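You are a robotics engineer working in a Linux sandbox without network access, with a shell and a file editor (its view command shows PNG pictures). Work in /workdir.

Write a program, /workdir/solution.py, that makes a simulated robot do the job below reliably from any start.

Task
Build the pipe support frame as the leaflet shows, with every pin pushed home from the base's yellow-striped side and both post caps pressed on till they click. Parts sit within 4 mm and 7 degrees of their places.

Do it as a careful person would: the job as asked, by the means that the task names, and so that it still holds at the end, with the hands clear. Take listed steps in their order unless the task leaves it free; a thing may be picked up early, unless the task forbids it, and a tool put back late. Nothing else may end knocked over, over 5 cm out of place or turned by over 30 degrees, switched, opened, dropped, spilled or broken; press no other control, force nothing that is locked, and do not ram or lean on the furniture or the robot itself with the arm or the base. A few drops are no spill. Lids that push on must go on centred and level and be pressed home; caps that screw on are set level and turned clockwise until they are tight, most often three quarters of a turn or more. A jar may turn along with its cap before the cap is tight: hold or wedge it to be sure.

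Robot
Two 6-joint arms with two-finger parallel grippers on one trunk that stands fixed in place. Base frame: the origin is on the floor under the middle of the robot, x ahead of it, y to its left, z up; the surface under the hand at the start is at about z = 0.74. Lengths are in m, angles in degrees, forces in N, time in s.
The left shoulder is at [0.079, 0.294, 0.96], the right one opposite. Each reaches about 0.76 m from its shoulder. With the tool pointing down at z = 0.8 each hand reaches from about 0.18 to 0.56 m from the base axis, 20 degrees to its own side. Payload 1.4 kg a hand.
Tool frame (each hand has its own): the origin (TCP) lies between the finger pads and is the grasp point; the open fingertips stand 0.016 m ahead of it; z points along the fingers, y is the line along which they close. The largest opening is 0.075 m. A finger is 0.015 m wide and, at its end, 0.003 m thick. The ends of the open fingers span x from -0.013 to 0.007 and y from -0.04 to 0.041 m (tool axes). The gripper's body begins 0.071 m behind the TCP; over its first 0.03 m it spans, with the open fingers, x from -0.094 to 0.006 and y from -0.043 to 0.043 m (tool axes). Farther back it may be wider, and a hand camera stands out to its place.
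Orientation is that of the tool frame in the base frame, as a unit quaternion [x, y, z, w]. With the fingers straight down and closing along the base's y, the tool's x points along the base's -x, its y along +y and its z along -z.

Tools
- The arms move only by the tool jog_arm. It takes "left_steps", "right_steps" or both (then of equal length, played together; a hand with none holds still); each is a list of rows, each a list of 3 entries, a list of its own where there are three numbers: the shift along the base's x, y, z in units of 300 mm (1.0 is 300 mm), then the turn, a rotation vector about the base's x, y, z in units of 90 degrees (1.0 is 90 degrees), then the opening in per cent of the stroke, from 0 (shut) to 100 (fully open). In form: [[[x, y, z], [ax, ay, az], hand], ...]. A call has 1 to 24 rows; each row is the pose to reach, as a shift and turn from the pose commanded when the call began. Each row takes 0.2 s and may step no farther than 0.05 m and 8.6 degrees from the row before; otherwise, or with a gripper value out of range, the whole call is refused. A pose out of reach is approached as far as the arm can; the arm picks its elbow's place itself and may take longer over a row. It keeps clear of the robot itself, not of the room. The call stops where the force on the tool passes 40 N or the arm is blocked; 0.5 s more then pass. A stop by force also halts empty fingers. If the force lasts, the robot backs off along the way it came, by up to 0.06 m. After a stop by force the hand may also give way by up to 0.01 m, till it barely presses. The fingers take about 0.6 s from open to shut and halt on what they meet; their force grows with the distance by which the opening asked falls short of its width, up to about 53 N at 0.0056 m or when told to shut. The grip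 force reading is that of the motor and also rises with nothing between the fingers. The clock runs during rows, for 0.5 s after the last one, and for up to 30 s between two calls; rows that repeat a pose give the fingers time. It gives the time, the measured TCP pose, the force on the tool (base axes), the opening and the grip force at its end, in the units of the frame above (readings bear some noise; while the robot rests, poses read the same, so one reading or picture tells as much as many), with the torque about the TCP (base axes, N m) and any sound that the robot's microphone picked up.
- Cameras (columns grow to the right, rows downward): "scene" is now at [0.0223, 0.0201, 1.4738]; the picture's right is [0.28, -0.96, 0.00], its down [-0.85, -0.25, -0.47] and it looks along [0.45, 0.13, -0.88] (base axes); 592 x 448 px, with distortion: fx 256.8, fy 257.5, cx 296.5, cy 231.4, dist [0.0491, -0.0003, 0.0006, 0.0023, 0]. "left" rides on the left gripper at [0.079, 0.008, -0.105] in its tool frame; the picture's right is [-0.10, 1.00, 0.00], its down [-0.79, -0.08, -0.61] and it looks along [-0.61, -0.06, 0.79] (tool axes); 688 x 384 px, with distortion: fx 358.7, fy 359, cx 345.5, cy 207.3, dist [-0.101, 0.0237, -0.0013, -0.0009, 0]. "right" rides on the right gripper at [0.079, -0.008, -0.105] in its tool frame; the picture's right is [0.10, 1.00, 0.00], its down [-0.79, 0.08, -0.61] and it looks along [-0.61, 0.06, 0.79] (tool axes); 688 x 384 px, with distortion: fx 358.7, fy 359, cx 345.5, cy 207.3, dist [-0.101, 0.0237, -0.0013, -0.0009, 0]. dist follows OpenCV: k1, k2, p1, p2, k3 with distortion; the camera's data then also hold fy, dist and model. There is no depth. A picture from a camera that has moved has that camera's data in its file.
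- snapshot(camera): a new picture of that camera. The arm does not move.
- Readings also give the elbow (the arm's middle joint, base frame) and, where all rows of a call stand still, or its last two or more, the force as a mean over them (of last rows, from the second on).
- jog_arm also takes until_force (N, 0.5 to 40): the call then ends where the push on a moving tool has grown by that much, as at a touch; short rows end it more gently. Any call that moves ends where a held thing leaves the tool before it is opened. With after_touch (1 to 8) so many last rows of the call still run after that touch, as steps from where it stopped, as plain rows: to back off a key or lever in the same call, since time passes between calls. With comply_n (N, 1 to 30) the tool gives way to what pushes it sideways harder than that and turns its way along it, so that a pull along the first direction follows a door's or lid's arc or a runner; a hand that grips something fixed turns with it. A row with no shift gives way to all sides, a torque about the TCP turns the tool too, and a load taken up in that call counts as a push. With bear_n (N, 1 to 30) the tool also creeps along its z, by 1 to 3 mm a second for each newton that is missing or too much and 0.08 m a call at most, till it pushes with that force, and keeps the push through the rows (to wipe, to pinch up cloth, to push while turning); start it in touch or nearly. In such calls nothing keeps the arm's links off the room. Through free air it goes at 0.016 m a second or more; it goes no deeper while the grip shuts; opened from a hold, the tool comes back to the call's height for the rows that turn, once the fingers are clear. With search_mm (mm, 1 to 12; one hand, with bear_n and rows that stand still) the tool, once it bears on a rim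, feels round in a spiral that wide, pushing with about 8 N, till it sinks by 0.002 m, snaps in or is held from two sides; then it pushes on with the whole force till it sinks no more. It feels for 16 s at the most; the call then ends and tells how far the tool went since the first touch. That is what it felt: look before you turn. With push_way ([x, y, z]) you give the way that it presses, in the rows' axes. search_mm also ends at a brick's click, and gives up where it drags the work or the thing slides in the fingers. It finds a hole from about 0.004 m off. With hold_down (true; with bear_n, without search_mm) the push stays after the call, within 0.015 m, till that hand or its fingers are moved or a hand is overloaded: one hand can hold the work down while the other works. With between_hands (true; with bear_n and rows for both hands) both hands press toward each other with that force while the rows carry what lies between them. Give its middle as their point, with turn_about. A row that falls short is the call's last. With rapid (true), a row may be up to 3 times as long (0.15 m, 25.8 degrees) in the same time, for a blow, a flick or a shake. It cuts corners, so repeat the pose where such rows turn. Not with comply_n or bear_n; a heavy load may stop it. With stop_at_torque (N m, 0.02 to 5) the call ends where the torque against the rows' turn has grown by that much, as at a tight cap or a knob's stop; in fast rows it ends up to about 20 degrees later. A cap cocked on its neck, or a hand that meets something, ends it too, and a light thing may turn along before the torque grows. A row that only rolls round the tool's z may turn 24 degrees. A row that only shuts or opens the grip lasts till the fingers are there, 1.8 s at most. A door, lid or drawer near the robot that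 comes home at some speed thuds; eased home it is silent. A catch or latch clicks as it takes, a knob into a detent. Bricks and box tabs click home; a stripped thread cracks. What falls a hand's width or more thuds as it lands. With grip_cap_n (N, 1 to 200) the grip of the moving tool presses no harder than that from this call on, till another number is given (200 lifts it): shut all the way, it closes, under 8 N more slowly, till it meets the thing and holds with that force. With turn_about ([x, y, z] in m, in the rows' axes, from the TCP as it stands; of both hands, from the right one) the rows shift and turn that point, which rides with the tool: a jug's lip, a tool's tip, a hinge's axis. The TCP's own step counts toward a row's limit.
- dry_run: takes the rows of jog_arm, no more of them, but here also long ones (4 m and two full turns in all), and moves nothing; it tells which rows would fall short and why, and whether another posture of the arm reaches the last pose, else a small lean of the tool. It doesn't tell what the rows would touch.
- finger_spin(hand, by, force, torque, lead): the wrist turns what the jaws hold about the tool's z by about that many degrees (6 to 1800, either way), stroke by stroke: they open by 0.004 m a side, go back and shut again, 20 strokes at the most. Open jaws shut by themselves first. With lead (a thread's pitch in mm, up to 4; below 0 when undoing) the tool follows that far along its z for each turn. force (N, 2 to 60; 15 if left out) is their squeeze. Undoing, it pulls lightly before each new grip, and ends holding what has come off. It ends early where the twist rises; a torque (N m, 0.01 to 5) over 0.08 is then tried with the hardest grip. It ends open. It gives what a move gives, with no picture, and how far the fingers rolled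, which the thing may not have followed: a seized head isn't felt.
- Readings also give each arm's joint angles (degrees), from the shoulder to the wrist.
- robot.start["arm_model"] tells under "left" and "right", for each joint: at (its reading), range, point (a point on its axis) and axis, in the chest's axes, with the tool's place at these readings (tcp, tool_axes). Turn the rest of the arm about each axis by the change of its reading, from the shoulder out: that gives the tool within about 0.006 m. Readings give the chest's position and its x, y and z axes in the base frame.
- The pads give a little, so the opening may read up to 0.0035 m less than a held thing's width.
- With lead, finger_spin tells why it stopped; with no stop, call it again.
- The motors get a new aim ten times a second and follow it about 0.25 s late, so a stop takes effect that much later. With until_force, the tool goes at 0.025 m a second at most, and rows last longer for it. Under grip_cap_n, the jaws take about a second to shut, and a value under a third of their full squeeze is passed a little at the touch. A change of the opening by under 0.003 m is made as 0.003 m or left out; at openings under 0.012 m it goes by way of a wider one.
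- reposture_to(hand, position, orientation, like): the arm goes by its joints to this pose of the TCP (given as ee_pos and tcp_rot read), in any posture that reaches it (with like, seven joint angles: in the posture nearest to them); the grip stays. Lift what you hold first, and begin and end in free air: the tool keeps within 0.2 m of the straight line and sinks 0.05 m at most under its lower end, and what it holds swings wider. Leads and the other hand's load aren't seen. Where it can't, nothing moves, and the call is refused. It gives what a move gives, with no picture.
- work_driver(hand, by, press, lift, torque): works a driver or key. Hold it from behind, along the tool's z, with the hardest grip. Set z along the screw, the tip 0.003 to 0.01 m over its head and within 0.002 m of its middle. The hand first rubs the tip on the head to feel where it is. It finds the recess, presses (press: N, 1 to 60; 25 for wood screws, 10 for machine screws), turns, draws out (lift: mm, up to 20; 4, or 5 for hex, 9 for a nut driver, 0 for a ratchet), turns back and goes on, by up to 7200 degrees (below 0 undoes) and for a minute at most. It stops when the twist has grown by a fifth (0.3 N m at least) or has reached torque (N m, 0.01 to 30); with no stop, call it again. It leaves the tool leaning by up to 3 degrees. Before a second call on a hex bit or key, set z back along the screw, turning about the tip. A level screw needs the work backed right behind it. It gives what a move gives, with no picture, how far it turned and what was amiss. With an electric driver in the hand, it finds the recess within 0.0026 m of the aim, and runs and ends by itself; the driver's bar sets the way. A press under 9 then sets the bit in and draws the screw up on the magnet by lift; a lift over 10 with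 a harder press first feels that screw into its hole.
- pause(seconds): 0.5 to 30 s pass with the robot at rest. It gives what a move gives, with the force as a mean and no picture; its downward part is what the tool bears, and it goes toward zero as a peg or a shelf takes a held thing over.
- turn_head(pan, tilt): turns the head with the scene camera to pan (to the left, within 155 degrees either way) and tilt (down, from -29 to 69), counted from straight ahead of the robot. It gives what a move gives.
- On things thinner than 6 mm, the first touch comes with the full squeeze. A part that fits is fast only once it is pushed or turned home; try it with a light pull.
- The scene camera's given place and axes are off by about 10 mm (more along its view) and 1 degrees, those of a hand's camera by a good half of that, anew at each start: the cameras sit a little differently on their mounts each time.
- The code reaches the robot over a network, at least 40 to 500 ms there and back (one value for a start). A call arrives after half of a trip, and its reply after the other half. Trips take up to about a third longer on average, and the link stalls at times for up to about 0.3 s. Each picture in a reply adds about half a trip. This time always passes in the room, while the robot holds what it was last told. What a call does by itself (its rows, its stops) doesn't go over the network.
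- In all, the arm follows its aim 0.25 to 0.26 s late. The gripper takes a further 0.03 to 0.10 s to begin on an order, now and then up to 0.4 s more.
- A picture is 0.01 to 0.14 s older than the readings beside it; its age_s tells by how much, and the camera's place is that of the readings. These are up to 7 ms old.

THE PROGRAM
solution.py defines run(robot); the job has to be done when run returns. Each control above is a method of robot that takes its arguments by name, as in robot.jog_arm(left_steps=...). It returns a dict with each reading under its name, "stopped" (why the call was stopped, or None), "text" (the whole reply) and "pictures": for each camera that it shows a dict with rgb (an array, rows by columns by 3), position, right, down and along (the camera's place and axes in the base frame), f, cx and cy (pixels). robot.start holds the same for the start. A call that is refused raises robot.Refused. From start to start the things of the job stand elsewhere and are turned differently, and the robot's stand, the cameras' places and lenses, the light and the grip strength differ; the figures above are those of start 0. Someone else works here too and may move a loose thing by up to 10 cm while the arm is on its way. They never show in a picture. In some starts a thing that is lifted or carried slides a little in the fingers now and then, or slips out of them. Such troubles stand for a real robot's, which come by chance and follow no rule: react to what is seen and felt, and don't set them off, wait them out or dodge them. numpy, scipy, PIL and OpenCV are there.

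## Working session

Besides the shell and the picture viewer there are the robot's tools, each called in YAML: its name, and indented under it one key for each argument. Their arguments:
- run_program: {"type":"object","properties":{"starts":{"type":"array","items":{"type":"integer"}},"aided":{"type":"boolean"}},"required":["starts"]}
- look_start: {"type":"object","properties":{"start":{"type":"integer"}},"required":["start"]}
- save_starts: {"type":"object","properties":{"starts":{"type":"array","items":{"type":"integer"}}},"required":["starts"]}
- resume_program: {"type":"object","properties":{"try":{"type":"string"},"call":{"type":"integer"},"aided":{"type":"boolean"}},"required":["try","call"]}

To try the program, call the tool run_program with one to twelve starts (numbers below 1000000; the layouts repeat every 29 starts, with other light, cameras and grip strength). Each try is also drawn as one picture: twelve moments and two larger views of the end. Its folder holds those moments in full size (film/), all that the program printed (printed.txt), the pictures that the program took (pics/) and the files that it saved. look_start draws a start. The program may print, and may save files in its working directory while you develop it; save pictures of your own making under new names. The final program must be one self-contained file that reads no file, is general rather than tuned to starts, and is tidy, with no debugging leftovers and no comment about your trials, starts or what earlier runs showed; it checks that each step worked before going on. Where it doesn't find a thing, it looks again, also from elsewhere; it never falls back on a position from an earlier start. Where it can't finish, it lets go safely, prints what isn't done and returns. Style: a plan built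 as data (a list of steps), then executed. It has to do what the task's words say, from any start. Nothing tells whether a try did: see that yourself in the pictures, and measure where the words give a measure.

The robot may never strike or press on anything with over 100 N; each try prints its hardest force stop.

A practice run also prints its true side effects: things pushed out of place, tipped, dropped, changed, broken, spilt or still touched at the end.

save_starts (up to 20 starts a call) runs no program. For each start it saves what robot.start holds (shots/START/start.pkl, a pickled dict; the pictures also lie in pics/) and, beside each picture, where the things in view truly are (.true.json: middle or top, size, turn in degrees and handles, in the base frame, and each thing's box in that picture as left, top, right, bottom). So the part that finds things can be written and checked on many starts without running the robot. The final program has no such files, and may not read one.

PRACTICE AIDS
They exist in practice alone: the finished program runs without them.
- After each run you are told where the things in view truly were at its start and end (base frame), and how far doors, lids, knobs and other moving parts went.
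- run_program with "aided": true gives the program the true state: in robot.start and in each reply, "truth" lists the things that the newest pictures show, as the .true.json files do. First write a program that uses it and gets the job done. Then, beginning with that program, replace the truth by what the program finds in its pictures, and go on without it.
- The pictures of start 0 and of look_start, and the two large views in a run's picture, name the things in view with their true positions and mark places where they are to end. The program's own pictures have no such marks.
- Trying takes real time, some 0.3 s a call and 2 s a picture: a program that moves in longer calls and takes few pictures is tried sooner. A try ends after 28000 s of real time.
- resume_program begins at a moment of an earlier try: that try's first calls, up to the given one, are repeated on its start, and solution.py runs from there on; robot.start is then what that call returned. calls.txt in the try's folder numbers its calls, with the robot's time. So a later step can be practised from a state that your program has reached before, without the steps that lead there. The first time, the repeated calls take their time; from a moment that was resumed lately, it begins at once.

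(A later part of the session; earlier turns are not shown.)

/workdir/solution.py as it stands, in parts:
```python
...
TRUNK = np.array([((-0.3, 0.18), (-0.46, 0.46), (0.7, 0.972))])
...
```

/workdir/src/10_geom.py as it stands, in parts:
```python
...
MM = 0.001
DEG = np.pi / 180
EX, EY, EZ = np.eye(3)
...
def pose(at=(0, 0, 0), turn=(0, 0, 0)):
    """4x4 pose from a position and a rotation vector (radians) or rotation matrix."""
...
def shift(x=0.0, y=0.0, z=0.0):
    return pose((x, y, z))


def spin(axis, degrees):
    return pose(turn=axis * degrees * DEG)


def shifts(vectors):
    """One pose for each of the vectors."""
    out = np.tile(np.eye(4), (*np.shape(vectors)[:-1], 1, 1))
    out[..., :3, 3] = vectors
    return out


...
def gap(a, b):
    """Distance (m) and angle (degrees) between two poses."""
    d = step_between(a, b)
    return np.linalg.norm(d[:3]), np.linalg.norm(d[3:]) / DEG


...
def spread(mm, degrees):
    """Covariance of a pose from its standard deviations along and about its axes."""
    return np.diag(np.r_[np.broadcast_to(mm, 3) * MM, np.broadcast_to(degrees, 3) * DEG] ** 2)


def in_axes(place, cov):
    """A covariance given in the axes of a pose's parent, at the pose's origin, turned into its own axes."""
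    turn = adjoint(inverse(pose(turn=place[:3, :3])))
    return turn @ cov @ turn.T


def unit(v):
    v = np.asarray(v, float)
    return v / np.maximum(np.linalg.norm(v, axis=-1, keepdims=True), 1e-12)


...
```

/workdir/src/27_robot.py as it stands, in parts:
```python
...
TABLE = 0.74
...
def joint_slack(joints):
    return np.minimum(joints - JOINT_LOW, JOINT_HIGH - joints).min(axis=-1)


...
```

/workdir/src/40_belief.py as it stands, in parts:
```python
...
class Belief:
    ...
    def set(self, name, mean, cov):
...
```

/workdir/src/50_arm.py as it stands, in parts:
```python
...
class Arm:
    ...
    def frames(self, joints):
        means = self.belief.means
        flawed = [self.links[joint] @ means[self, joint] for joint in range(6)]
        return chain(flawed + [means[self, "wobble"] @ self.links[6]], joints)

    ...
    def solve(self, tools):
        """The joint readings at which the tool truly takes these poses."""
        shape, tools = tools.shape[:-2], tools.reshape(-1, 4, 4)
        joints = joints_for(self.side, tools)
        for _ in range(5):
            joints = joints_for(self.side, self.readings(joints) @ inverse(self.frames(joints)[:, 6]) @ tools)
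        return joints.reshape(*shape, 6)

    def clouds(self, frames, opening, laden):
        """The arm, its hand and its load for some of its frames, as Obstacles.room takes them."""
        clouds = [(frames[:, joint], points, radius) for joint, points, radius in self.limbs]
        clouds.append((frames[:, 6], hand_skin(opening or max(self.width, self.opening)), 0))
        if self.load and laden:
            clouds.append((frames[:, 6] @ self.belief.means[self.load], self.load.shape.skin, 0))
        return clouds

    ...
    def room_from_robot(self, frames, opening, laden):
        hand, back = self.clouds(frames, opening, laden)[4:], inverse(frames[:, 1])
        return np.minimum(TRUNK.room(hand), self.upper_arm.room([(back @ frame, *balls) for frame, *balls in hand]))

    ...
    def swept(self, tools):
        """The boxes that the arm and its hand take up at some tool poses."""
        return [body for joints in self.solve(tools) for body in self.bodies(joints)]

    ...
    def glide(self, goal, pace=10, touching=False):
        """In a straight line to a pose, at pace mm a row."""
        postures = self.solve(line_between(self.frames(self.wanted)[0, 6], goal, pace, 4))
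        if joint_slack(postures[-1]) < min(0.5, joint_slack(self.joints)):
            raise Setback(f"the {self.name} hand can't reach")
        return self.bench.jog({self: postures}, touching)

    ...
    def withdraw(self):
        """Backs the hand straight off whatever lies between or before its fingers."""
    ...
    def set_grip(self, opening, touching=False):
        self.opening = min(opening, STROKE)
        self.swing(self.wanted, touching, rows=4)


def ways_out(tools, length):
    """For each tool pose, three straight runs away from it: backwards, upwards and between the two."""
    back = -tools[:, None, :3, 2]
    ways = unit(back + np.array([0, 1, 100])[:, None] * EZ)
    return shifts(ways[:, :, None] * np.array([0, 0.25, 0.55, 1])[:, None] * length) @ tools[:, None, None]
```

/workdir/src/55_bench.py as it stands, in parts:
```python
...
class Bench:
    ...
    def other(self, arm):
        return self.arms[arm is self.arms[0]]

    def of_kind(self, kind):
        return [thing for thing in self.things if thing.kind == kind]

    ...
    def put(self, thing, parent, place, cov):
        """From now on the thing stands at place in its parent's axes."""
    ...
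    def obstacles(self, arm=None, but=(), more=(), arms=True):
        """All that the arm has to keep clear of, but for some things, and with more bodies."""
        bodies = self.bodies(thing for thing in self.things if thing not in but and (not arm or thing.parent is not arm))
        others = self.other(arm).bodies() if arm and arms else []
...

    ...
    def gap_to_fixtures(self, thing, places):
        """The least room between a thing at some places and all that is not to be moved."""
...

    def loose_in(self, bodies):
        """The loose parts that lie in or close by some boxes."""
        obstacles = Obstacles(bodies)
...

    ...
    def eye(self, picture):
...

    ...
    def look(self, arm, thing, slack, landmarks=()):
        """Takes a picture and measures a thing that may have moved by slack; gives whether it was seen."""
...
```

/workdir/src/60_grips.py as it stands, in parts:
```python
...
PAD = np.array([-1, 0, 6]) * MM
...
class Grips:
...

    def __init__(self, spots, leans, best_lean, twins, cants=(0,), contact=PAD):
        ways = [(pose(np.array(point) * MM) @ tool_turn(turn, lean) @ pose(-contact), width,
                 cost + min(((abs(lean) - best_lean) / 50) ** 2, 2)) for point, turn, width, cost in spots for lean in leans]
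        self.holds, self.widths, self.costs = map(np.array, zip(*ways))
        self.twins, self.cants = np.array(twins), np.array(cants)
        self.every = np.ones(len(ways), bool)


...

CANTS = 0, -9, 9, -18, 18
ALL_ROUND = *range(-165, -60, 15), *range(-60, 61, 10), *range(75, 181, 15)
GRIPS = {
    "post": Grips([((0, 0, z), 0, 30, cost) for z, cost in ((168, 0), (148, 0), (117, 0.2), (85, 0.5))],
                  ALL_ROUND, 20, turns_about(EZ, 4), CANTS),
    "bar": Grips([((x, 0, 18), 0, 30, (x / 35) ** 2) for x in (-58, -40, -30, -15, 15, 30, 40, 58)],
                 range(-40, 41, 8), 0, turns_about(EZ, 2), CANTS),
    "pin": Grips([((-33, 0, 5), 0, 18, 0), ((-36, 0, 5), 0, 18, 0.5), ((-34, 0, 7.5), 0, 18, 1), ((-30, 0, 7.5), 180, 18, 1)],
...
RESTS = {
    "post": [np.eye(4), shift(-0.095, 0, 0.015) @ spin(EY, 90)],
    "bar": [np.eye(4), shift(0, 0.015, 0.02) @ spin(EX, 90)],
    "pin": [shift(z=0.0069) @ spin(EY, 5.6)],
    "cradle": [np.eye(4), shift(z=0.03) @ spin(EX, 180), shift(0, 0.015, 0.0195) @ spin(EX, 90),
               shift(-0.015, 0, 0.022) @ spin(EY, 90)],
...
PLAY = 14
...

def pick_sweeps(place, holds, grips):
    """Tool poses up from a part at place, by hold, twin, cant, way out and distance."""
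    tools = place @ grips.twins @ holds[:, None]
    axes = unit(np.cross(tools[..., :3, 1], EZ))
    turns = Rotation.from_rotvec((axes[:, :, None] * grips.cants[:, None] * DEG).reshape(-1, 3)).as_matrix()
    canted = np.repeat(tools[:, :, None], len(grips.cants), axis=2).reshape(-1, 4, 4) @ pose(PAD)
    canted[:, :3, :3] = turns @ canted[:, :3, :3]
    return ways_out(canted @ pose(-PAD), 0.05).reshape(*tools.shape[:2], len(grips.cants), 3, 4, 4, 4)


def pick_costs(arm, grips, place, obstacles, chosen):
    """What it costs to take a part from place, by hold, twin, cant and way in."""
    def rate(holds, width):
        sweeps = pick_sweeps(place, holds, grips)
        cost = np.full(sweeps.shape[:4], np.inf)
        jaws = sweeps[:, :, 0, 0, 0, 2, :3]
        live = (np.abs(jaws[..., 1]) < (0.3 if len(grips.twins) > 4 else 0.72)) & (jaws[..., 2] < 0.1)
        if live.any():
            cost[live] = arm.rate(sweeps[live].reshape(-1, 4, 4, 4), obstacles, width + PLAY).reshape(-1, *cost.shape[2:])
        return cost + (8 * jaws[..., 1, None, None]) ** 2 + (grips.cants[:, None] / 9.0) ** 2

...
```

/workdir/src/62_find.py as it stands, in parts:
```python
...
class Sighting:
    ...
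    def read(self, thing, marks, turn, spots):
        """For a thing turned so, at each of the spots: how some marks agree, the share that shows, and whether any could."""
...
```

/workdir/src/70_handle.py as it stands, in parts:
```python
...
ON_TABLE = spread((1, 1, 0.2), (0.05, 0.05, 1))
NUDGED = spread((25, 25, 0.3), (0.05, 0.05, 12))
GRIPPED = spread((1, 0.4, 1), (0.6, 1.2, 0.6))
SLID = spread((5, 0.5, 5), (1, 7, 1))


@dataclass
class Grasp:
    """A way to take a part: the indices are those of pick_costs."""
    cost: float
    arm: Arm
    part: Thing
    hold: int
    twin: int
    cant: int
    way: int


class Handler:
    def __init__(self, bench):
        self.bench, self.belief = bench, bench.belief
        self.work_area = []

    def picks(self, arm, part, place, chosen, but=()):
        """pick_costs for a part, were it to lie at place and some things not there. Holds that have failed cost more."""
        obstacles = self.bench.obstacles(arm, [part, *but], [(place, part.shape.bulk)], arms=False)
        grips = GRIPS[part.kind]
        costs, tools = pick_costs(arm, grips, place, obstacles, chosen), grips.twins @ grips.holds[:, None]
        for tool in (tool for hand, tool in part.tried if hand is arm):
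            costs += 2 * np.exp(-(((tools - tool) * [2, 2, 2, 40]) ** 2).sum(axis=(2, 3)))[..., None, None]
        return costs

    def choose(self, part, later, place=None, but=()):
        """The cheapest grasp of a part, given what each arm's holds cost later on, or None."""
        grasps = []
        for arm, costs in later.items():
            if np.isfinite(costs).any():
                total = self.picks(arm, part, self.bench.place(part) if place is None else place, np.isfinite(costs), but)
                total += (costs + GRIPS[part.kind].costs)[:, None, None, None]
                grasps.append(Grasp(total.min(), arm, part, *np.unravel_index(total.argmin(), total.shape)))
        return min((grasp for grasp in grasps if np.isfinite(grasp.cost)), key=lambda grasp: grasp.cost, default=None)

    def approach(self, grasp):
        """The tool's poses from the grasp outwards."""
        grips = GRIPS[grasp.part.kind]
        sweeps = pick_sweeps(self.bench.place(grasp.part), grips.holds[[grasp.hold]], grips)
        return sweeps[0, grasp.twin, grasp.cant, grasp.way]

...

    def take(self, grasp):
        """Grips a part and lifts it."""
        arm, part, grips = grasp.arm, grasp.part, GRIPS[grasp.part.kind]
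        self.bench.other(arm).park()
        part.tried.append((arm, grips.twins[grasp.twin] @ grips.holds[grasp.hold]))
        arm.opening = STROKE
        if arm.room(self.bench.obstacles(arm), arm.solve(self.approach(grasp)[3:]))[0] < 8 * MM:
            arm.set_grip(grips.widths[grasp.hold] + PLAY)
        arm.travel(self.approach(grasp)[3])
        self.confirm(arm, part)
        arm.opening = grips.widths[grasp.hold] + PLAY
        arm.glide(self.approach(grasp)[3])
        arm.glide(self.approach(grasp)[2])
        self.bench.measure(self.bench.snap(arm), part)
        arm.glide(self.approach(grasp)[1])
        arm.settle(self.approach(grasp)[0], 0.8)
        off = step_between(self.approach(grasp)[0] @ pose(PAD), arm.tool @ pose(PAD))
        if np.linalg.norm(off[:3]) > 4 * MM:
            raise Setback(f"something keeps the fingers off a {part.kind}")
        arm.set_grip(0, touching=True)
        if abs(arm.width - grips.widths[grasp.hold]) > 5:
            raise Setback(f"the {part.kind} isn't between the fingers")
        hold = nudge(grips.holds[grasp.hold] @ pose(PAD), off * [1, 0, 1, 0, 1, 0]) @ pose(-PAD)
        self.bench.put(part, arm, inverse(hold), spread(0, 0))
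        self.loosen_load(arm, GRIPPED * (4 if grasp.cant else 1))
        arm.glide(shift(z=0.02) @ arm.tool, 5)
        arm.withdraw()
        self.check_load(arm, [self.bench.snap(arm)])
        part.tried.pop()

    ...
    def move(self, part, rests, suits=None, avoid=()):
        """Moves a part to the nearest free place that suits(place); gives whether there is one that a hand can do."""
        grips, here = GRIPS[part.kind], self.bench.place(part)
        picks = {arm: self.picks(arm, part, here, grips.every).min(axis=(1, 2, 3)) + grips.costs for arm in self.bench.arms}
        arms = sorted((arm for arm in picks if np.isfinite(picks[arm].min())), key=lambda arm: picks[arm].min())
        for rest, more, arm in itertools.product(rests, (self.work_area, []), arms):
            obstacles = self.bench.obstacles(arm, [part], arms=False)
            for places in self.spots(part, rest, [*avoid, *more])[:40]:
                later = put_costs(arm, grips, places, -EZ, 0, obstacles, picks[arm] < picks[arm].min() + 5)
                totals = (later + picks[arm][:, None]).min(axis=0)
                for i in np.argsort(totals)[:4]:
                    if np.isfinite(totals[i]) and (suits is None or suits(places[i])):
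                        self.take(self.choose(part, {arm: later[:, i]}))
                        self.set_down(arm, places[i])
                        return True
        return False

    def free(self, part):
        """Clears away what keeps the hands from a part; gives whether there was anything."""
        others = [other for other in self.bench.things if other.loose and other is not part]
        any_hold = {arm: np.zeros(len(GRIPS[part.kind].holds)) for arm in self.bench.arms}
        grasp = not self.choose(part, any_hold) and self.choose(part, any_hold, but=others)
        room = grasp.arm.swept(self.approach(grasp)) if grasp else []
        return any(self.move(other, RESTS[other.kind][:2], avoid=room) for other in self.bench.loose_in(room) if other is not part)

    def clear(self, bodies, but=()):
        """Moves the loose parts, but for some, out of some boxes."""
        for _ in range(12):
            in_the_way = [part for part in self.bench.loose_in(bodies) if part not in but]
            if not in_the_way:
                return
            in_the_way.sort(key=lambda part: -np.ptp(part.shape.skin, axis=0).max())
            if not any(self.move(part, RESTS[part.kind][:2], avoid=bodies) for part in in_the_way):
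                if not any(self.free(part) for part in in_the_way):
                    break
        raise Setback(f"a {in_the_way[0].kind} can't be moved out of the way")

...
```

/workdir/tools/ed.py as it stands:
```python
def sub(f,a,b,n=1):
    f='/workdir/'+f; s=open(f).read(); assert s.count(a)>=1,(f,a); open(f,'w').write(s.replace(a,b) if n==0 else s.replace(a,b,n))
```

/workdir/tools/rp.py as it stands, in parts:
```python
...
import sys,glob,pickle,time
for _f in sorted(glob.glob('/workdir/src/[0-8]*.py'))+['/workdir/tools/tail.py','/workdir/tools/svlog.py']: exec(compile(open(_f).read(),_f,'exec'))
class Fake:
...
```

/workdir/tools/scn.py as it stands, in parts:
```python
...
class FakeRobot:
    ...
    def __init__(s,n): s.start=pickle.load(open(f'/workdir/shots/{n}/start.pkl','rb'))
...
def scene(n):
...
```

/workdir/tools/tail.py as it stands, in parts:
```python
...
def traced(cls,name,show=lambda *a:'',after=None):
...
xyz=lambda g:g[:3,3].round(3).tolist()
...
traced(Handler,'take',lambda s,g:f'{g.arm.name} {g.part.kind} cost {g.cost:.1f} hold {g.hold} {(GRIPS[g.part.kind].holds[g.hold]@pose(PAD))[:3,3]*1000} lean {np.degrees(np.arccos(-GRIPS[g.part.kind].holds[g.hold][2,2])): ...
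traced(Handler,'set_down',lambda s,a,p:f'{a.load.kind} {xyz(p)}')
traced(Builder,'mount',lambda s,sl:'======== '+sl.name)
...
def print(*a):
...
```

```bash
cd /workdir; cat > /tmp/e.py <<'E'
from ed import sub
f='src/60_grips.py'
sub(f,'''    def __init__(self, spots, leans, best_lean, twins, cants=(0,), contact=PAD):''','''    def __init__(self, spots, leans, best_lean, twins, contact=PAD):''')
sub(f,'''        self.twins, self.cants = np.array(twins), np.array(cants)
        self.every = np.ones(len(ways), bool)''','''        self.twins, self.every = np.array(twins), np.ones(len(ways), bool)''')
sub(f,'''CANTS = 0, -9, 9, -18, 18
''','''# How far (degrees) the jaws may be off level as they close: on a part that is to be carried, or only to be dragged.
CANTS = np.array((0, -9, 9))
STEEP_CANTS = np.array((-17, 17, -25, 25))
''')
sub(f,', CANTS)',')',0)
sub(f,'''def pick_sweeps(place, holds, grips):
    """Tool poses up from a part at place, by hold, twin, cant, way out and distance."""
    tools = place @ grips.twins @ holds[:, None]
    axes = unit(np.cross(tools[..., :3, 1], EZ))
    turns = Rotation.from_rotvec((axes[:, :, None] * grips.cants[:, None] * DEG).reshape(-1, 3)).as_matrix()
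    canted = np.repeat(tools[:, :, None], len(grips.cants), axis=2).reshape(-1, 4, 4) @ pose(PAD)
    canted[:, :3, :3] = turns @ canted[:, :3, :3]
    return ways_out(canted @ pose(-PAD), 0.05).reshape(*tools.shape[:2], len(grips.cants), 3, 4, 4, 4)


def pick_costs(arm, grips, place, obstacles, chosen):
    """What it costs to take a part from place, by hold, twin, cant and way in."""
    def rate(holds, width):
        sweeps = pick_sweeps(place, holds, grips)
''','''def pick_sweeps(place, holds, twins, cants):
    """Tool poses up from a part at place, by hold, twin, cant, way out and distance. Steep jaws grip higher up."""
    tools = place @ twins @ holds[:, None]
    axes = unit(np.cross(tools[..., :3, 1], EZ))
    turns = Rotation.from_rotvec((axes[:, :, None] * cants[:, None] * DEG).reshape(-1, 3)).as_matrix()
    rises = shifts(0.5 * MM * np.maximum(np.abs(cants) - CANTS.max(), 0)[:, None] * EZ)
    canted = (rises @ tools[:, :, None]).reshape(-1, 4, 4) @ pose(PAD)
    canted[:, :3, :3] = turns @ canted[:, :3, :3]
    return ways_out(canted @ pose(-PAD), 0.05).reshape(*tools.shape[:2], len(cants), 3, 4, 4, 4)


def pick_costs(arm, grips, place, obstacles, chosen, cants):
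    """What it costs to take a part from place, by hold, twin, cant and way in."""
    def rate(holds, width):
        sweeps = pick_sweeps(place, holds, grips.twins, cants)
''')
sub(f,'(grips.cants[:, None] / 9.0) ** 2','(cants[:, None] / 9.0) ** 2')
f='src/70_handle.py'
sub(f,'''    """A way to take a part: the indices are those of pick_costs."""
    cost: float
    arm: Arm
    part: Thing
    hold: int
    twin: int
    cant: int
    way: int
''','''    """A way to take a part: the indices are those of pick_costs."""
    cost: float
    arm: Arm
    part: Thing
    cants: np.ndarray
    hold: int
    twin: int
    cant: int
    way: int


def usual_cants(part):
    return CANTS[:1] if part.kind == "pin" else CANTS
''')
sub(f,'''    def picks(self, arm, part, place, chosen, but=()):''','''    def picks(self, arm, part, place, chosen, cants, but=()):''')
sub(f,'pick_costs(arm, grips, place, obstacles, chosen),','pick_costs(arm, grips, place, obstacles, chosen, cants),')
sub(f,'''    def choose(self, part, later, place=None, but=()):
        """The cheapest grasp of a part, given what each arm's holds cost later on, or None."""
        grasps = []
        for arm, costs in later.items():
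            if np.isfinite(costs).any():
                total = self.picks(arm, part, self.bench.place(part) if place is None else place, np.isfinite(costs), but)
                total += (costs + GRIPS[part.kind].costs)[:, None, None, None]
                grasps.append(Grasp(total.min(), arm, part, *np.unravel_index(total.argmin(), total.shape)))
''','''    def choose(self, part, later=None, place=None, but=(), steep=False):
        """The cheapest grasp of a part, given what each arm's holds cost later on, or None."""
        grasps, own = [], GRIPS[part.kind].costs
        place, cants = self.bench.place(part) if place is None else place, STEEP_CANTS if steep else usual_cants(part)
        for arm, costs in (later or dict.fromkeys(self.bench.arms, 0 * own)).items():
            if np.isfinite(costs).any():
                total = self.picks(arm, part, place, np.isfinite(costs), cants, but) + (costs + own)[:, None, None, None]
                grasps.append(Grasp(total.min(), arm, part, cants, *np.unravel_index(total.argmin(), total.shape)))
''')
sub(f,'''grips.holds[[grasp.hold]], grips)''','''grips.holds[[grasp.hold]], grips.twins, grasp.cants)''')
sub(f,'''    def take(self, grasp):
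        """Grips a part and lifts it."""
        arm, part,''','''    def close_on(self, grasp):
        """Shuts the fingers on a part; gives by what step the pads are off their aim."""
        arm, part,''')
sub(f,'''        arm.set_grip(0, touching=True)
        if abs(arm.width - grips''','''        arm.set_grip(0, touching=True)
        return off

    def take(self, grasp):
        """Grips a part and lifts it."""
        arm, part, grips = grasp.arm, grasp.part, GRIPS[grasp.part.kind]
        off = self.close_on(grasp)
        if abs(arm.width - grips''')
sub(f,'''        picks = {arm: self.picks(arm, part, here, grips.every).min(axis=(1, 2, 3)) + grips.costs for arm in self.bench.arms}''',
'''        picks = {arm: self.picks(arm, part, here, grips.every, usual_cants(part)).min(axis=(1, 2, 3)) + grips.costs
                 for arm in self.bench.arms}''')
sub(f,'''    def free(self, part):
        """Clears away what keeps the hands from a part; gives whether there was anything."""
        others = [other for other in self.bench.things if other.loose and other is not part]
        any_hold = {arm: np.zeros(len(GRIPS[part.kind].holds)) for arm in self.bench.arms}
        grasp = not self.choose(part, any_hold) and self.choose(part, any_hold, but=others)
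        room = grasp.arm.swept(self.approach(grasp)) if grasp else []
        return any(self.move(other, RESTS[other.kind][:2], avoid=room) for other in self.bench.loose_in(room) if other is not part)
''','''    def drag(self, grasp, step):
        """Slides a part over the table by a step."""
        arm, part = grasp.arm, grasp.part
        self.close_on(grasp)
        opening, place = GRIPS[part.kind].widths[grasp.hold] + PLAY, step @ self.bench.place(part)
        arm.glide(step @ arm.tool, 4, touching=True)
        arm.set_grip(opening)
        self.bench.put(part, None, place, in_axes(place, 9 * ON_TABLE))
        arm.withdraw()
        self.bench.look(arm, part, in_axes(place, NUDGED / 9))

    def free(self, part):
        """Clears away what keeps the hands from a part, or drags it clear of the robot's stand; gives whether it did."""
        bench, place = self.bench, self.bench.place(part)
        others = [other for other in bench.things if other.loose and other is not part]
        if self.choose(part):
            return False
        grasp, steps = self.choose(part, but=others), [np.eye(4)]
        if not grasp and place[0, 3] < NEAR_STAND:
            steps = [step for step in shifts(DRAGS * EX) if bench.gap_to_fixtures(part, step @ place) > 0.01]
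            grasp = len(steps) > 1 and self.choose(part, but=others, steep=True)
        if not grasp:
            return False
        room = [body for step in steps for body in (*grasp.arm.swept(step @ self.approach(grasp)), (step @ place, part.shape.bulk))]
        if any(self.move(other, RESTS[other.kind][:2], avoid=room) for other in bench.loose_in(room) if other is not part):
            return True
        if grasp := len(steps) > 1 and self.choose(part, steep=True):
            self.drag(grasp, steps[-1])
        return bool(grasp)
''')
sub(f,'''SLID = spread((5, 0.5, 5), (1, 7, 1))
''','''SLID = spread((5, 0.5, 5), (1, 7, 1))
NEAR_STAND = 0.24
DRAGS = np.array([[0], [0.018], [0.036]])
''')
sub('tools/tail.py',"traced(Handler,'set_down'","traced(Handler,'drag',lambda s,g,st:f'{g.arm.name} {g.part.kind} cost {g.cost:.1f} hold {g.hold} cant {g.cants[g.cant]} {xyz(st)}')\ntraced(Handler,'set_down'")
E
tools/py /tmp/e.py; grep -n "cants" src/*.py | grep -v "^src/[67]0"; cat > /tmp/a.py <<'E'
from scn import *
B=scene(0); b=B.bench
bar=min(b.of_kind('bar'),key=lambda t:b.place(t)[0,3]); P=b.place(bar)
for x in (.18,.185,.19,.195,.2):
    Q=P.copy(); Q[0,3]=x; b.belief.means[bar]=Q
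    for steep in (0,1):
        t=time.time(); g=B.choose(bar,steep=steep); print(x,steep,g and (round(g.cost,1),g.arm.name,g.hold,g.cants[g.cant],g.way),round(time.time()-t,1))
b.belief.means[bar]=P
B.drag=lambda g,s:print('drag',s[:3,3]*1000); B.take=lambda g:print('take',g.part.kind); B.set_down=lambda *a:0
print(B.free(bar))
rng=np.random.default_rng(0)
for kind in('cap','cradle','post'):
    th=b.of_kind(kind)[0]; P0=b.place(th); out=[]
    for i in range(14):
        Q=shift(.192,rng.uniform(-.4,.45),TABLE)@spin(EZ,rng.uniform(0,360)); b.belief.means[th]=Q
        o=[t for t in b.things if t.loose and t is not th]
        g=B.choose(th,but=o); out.append('ok' if g else 'steep' if B.choose(th,but=o,steep=True) else 'NO')
    print(kind,out); b.belief.means[th]=P0
E
tools/py /tmp/a.py
```

```text
0.18 0 None 0.5
0.18 1 None 0.6
0.185 0 None 0.5
0.185 1 None 0.6
0.19 0 None 0.4
0.19 1 None 0.5
0.195 0 None 0.5
0.195 1 (np.float64(11.8), 'right', np.int64(48), np.int64(-17), np.int64(0)) 0.7
0.2 0 None 0.5
0.2 1 (np.float64(11.8), 'right', np.int64(38), np.int64(17), np.int64(0)) 0.6
False
cap ['ok', 'ok', 'ok', 'ok', 'ok', 'ok', 'ok', 'ok', 'ok', 'ok', 'ok', 'ok', 'ok', 'ok']
cradle ['ok', 'ok', 'ok', 'ok', 'ok', 'ok', 'ok', 'ok', 'ok', 'ok', 'ok', 'ok', 'ok', 'ok']
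post ['ok', 'ok', 'ok', 'ok', 'ok', 'ok', 'ok', 'ok', 'ok', 'ok', 'ok', 'ok', 'ok', 'ok']
```

```bash
cd /workdir; cat > /tmp/a.py <<'E'
from scn import *
B=scene(0); b=B.bench
bar=min(b.of_kind('bar'),key=lambda t:b.place(t)[0,3]); P=b.place(bar); g=GRIPS['bar']; arm=b.arms[1]
cants=np.array([-17,17,-25,25,-33,33])
ob=b.obstacles(arm,[bar],[(P,bar.shape.bulk)],arms=False)
for h in (5,27,38,49,60,82):
    S=pick_sweeps(P,g.holds[[h]],g.twins,cants)[0]
    for tw in range(2):
        for c in range(6):
            T=S[tw,c,0]
            if T[0,0,2]>0: continue
            J=arm.solve(T); F=arm.frames(J); cl=arm.clouds(F,44,False)
            print(h,tw,cants[c],'slack',joint_slack(J).min().round(),'robot',(arm.room_from_robot(F,44,False)*1000).round(1),'stand',(TRUNK.room(cl[-1:])*1000).round(1),'obst',[round(ob.room([x]).min()*1000) for x in cl])
E
tools/py /tmp/a.py
```

```text
5 0 -17 slack -7.0 robot [-2.1  1.5  6.2 14.3] stand [-2.1  1.5  6.2 14.3] obst [50, 50, 50, 50, 50, 31, 50, 35, 43, -2]
5 0 -25 slack -3.0 robot [ 4.   5.1 11.3 20.8] stand [ 4.   5.1 11.3 20.8] obst [50, 50, 50, 50, 50, 46, 50, 47, 35, 1]
5 0 -33 slack 1.0 robot [ 3.1  7.  15.1 27.4] stand [ 3.1  7.  15.1 27.4] obst [50, 50, 50, 50, 50, 50, 50, 40, 31, -2]
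5 1 17 slack 32.0 robot [-0.5  3.1  7.7 17.3] stand [-0.5  3.1  7.7 17.3] obst [50, 50, 50, 50, 50, 33, 50, 49, 50, -1]
5 1 25 slack 33.0 robot [ 8.6 11.4 17.7 27.2] stand [ 8.6 11.4 17.7 27.2] obst [50, 50, 50, 50, 50, 47, 50, 50, 50, 1]
5 1 33 slack 25.0 robot [ 8.1 13.4 21.5 33.7] stand [ 8.1 13.4 21.5 33.7] obst [50, 50, 50, 50, 50, 50, 50, 50, 50, -2]
27 0 -17 slack -1.0 robot [-0.7  3.   7.6 15.8] stand [-0.7  3.   7.6 15.8] obst [50, 50, 50, 50, 50, 33, 50, 36, 45, -1]
27 0 -25 slack 3.0 robot [ 5.5  6.5 12.8 22.3] stand [ 5.5  6.5 12.8 22.3] obst [50, 50, 50, 50, 50, 47, 50, 50, 50, 1]
27 0 -33 slack 6.0 robot [ 4.5  8.4 16.6 28.8] stand [ 4.5  8.4 16.6 28.8] obst [50, 50, 50, 50, 50, 50, 50, 50, 50, -2]
27 1 17 slack 35.0 robot [-2.   1.7  6.3 15.9] stand [-2.   1.7  6.3 15.9] obst [50, 50, 50, 50, 50, 32, 50, 47, 50, -2]
27 1 25 slack 33.0 robot [ 7.2 10.  16.2 25.7] stand [ 7.2 10.  16.2 25.7] obst [50, 50, 50, 50, 50, 46, 50, 50, 50, 1]
27 1 33 slack 25.0 robot [ 6.9 11.9 20.  32.3] stand [ 6.9 11.9 20.  32.3] obst [50, 50, 50, 50, 50, 50, 50, 50, 50, -2]
38 0 -17 slack 2.0 robot [ 0.1  3.8  8.4 16.6] stand [ 0.1  3.8  8.4 16.6] obst [50, 50, 50, 50, 50, 34, 50, 37, 45, 0]
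38 0 -25 slack 6.0 robot [ 6.2  7.3 13.6 23.1] stand [ 6.2  7.3 13.6 23.1] obst [50, 50, 50, 50, 50, 48, 50, 50, 50, 1]
38 0 -33 slack 9.0 robot [ 5.3  9.2 17.4 29.6] stand [ 5.3  9.2 17.4 29.6] obst [50, 50, 50, 50, 50, 50, 50, 50, 50, -2]
38 1 17 slack 37.0 robot [-2.8  0.9  5.6 15.2] stand [-2.8  0.9  5.6 15.2] obst [50, 50, 50, 50, 50, 31, 50, 47, 50, -3]
38 1 25 slack 32.0 robot [ 6.5  9.2 15.4 24.9] stand [ 6.5  9.2 15.4 24.9] obst [50, 50, 50, 50, 50, 45, 50, 50, 50, 1]
38 1 33 slack 25.0 robot [ 6.1 11.1 19.3 31.5] stand [ 6.1 11.1 19.3 31.5] obst [50, 50, 50, 50, 50, 50, 50, 50, 50, -2]
49 0 -17 slack 10.0 robot [ 1.7  5.3  9.9 18.2] stand [ 1.7  5.3  9.9 18.2] obst [50, 50, 50, 50, 50, 35, 50, 38, 47, 2]
49 0 -25 slack 12.0 robot [ 7.4  8.9 15.1 24.6] stand [ 7.4  8.9 15.1 24.6] obst [50, 50, 50, 50, 50, 49, 50, 50, 50, 1]
49 0 -33 slack 15.0 robot [ 6.2 10.8 18.9 31.2] stand [ 6.2 10.8 18.9 31.2] obst [50, 50, 50, 50, 50, 50, 50, 50, 50, -2]
49 1 17 slack 40.0 robot [-4.3 -0.7  4.2 13.6] stand [-4.3 -0.7  4.2 13.6] obst [50, 50, 50, 50, 49, 29, 50, 45, 50, -4]
49 1 25 slack 32.0 robot [ 5.1  7.6 13.9 23.4] stand [ 5.1  7.6 13.9 23.4] obst [50, 50, 50, 50, 50, 43, 50, 50, 50, 1]
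49 1 33 slack 24.0 robot [ 4.5  9.5 17.7 29.9] stand [ 4.5  9.5 17.7 29.9] obst [50, 50, 50, 50, 50, 50, 50, 50, 50, -2]
60 0 -17 slack 14.0 robot [ 2.5  6.1 10.7 19. ] stand [ 2.5  6.1 10.7 19. ] obst [50, 50, 50, 50, 50, 36, 50, 39, 47, 2]
60 0 -25 slack 16.0 robot [ 8.   9.7 15.9 25.4] stand [ 8.   9.7 15.9 25.4] obst [50, 50, 50, 50, 50, 50, 50, 50, 50, 1]
60 0 -33 slack 18.0 robot [ 6.7 11.6 19.7 32. ] stand [ 6.7 11.6 19.7 32. ] obst [50, 50, 50, 50, 50, 50, 50, 50, 50, -2]
60 1 17 slack 40.0 robot [-5.1 -1.5  3.5 12.9] stand [-5.1 -1.5  3.5 12.9] obst [50, 50, 50, 40, 48, 28, 50, 44, 50, -5]
60 1 25 slack 32.0 robot [ 4.4  6.9 13.1 22.6] stand [ 4.4  6.9 13.1 22.6] obst [50, 50, 50, 44, 50, 42, 50, 50, 50, 1]
60 1 33 slack 23.0 robot [ 3.7  8.7 16.9 29.1] stand [ 3.7  8.7 16.9 29.1] obst [50, 50, 50, 50, 50, 50, 50, 50, 50, -2]
82 0 -17 slack 21.0 robot [ 3.9  7.6 12.1 20.4] stand [ 3.9  7.6 12.1 20.4] obst [50, 50, 50, 50, 50, 38, 50, 41, 49, 3]
82 0 -25 slack 22.0 robot [ 9.2 11.1 17.4 26.9] stand [ 9.2 11.1 17.4 26.9] obst [50, 50, 50, 50, 50, 50, 50, 50, 50, 1]
82 0 -33 slack 23.0 robot [ 7.9 13.  21.2 33.4] stand [ 7.9 13.  21.2 33.4] obst [50, 50, 50, 50, 50, 50, 50, 50, 50, -2]
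82 1 17 slack 39.0 robot [-6.6 -2.9  2.4 11.5] stand [-6.6 -2.9  2.4 11.5] obst [50, 50, 50, 10, 47, 27, 50, 43, 50, -7]
82 1 25 slack 31.0 robot [ 3.3  5.4 11.6 21.1] stand [ 3.3  5.4 11.6 21.1] obst [50, 50, 50, 13, 50, 41, 50, 50, 50, 1]
82 1 33 slack 22.0 robot [ 2.2  7.3 15.4 27.7] stand [ 2.2  7.3 15.4 27.7] obst [50, 50, 46, 24, 50, 50, 50, 50, 50, -2]
```

```bash
cd /workdir; cat > /tmp/e.py <<'E'
from ed import sub
f='src/60_grips.py'
sub(f,'''    rises = shifts(0.5 * MM * np.maximum(np.abs(cants) - CANTS.max(), 0)[:, None] * EZ)
    canted = (rises @ tools[:, :, None]).reshape(-1, 4, 4) @ pose(PAD)
    canted[:, :3, :3] = turns @ canted[:, :3, :3]
    return ways_out(canted @ pose(-PAD), 0.05).reshape(''','''    canted = np.repeat(tools[:, :, None], len(cants), axis=2) @ pose(PAD)
    canted[..., :3, :3] = turns.reshape(*canted.shape[:3], 3, 3) @ canted[..., :3, :3]
    backs = shifts(-PAD - 0.5 * MM * np.maximum(np.abs(cants) - CANTS.max(), 0)[:, None] * EZ)
    return ways_out((canted @ backs).reshape(-1, 4, 4), 0.05).reshape(''')
sub(f,'Steep jaws grip higher up.','Steep jaws grip less deep.')
E
tools/py /tmp/e.py;  cat > /tmp/a.py <<'E'
from scn import *
B=scene(0); b=B.bench
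bar=min(b.of_kind('bar'),key=lambda t:b.place(t)[0,3]); P=b.place(bar)
for x in (.18,.185,.19,.195,.2):
    Q=P.copy(); Q[0,3]=x; b.belief.means[bar]=Q
    for steep in (0,1):
        t=time.time(); g=B.choose(bar,steep=steep); print(x,steep,g and (round(g.cost,1),g.arm.name,g.hold,g.cants[g.cant],g.way),round(time.time()-t,1))
b.belief.means[bar]=P
B.drag=lambda g,s:print('drag',s[:3,3]*1000); B.take=lambda g:print('take',g.part.kind); B.set_down=lambda *a:0
print(B.free(bar))
E
tools/py /tmp/a.py
```

```text
0.18 0 None 0.6
0.18 1 None 0.7
0.185 0 None 0.5
0.185 1 (np.float64(16.1), 'right', np.int64(59), np.int64(-25), np.int64(0)) 0.7
0.19 0 None 0.5
0.19 1 (np.float64(15.5), 'right', np.int64(48), np.int64(-25), np.int64(0)) 0.7
0.195 0 None 0.5
0.195 1 (np.float64(11.0), 'right', np.int64(49), np.int64(-17), np.int64(1)) 0.7
0.2 0 None 0.6
0.2 1 (np.float64(11.0), 'right', np.int64(38), np.int64(17), np.int64(1)) 0.7
take pin
True
```

```bash
cd /workdir; cat > /tmp/e.py <<'E'
import re
f='/workdir/src/70_handle.py'; s=open(f).read()
a=s.index('    def drag(self, grasp, step):'); b=s.index('    def clear(self, bodies')
s=s[:a]+'''    def drag_out(self, part):
        """Drags a part that lies too close to the robot's stand away from it; gives whether a hand can."""
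        grasp, place = self.choose(part, steep=True), self.bench.place(part)
        if not grasp:
            return False
        arm, opening = grasp.arm, GRIPS[part.kind].widths[grasp.hold] + PLAY
        obstacles = self.bench.obstacles(arm, [part], arms=False)
        free = obstacles.room([(DRAGS @ shift(z=0.008) @ place, part.shape.skin, 0)]) > 0.007
        free &= np.isfinite(arm.rate(DRAGS[:, None] @ self.approach(grasp), obstacles, opening))
        if free.any():
            self.close_on(grasp)
            step = DRAGS[free][0]
            arm.glide(step @ arm.tool, 4, touching=True)
            arm.set_grip(opening)
            self.bench.put(part, None, step @ self.bench.place(part), in_axes(place, 9 * ON_TABLE))
            arm.withdraw()
            self.bench.look(arm, part, in_axes(place, NUDGED / 9))
        return free.any()

    def free(self, part):
        """Makes a part that no hand can take free to be taken; gives whether there was anything to do."""
        others = [other for other in self.bench.things if other.loose and other is not part]
        place = self.bench.place(part)
        if self.choose(part):
            return False
        grasp, room = self.choose(part, but=others), []
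        if not grasp and place[0, 3] < NEAR_STAND:
            if self.drag_out(part):
                return True
            grasp, room = self.choose(part, but=others, steep=True), [(DRAGS[0] @ place, part.shape.bulk)]
        room = room + grasp.arm.swept(self.approach(grasp)) if grasp else []
        in_the_way = sorted(set(self.bench.loose_in(room)) - {part}, key=lambda other: gap(self.bench.place(other), place)[0])
        return any(self.move(other, RESTS[other.kind][:2], avoid=room) for other in in_the_way)

'''+s[b:]
s=s.replace("DRAGS = np.array([[0], [0.018], [0.036]])","DRAGS = np.array([shift(x) for x in (0.036, 0.026, 0.016)])")
open(f,'w').write(s)
from ed import sub
sub('tools/tail.py',"traced(Handler,'drag',lambda s,g,st:f'{g.arm.name} {g.part.kind} cost {g.cost:.1f} hold {g.hold} cant {g.cants[g.cant]} {xyz(st)}')","traced(Handler,'drag_out',lambda s,p:p.kind,lambda s,r,p:f'{r} {xyz(s.bench.place(p))}')")
E
tools/py /tmp/e.py; sed -i 's/^B.drag=.*/B.close_on=lambda g:print("close",g.cost,g.cants[g.cant]) or 1\/0/' /tmp/a.py; tools/py /tmp/a.py 2>&1 | tail -12 | grep -E "close|Error|True|False"; tools/dv
```

```text
    self.close_on(grasp)
    B.close_on=lambda g:print("close",g.cost,g.cants[g.cant]) or 1/0
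ZeroDivisionError: division by zero
```

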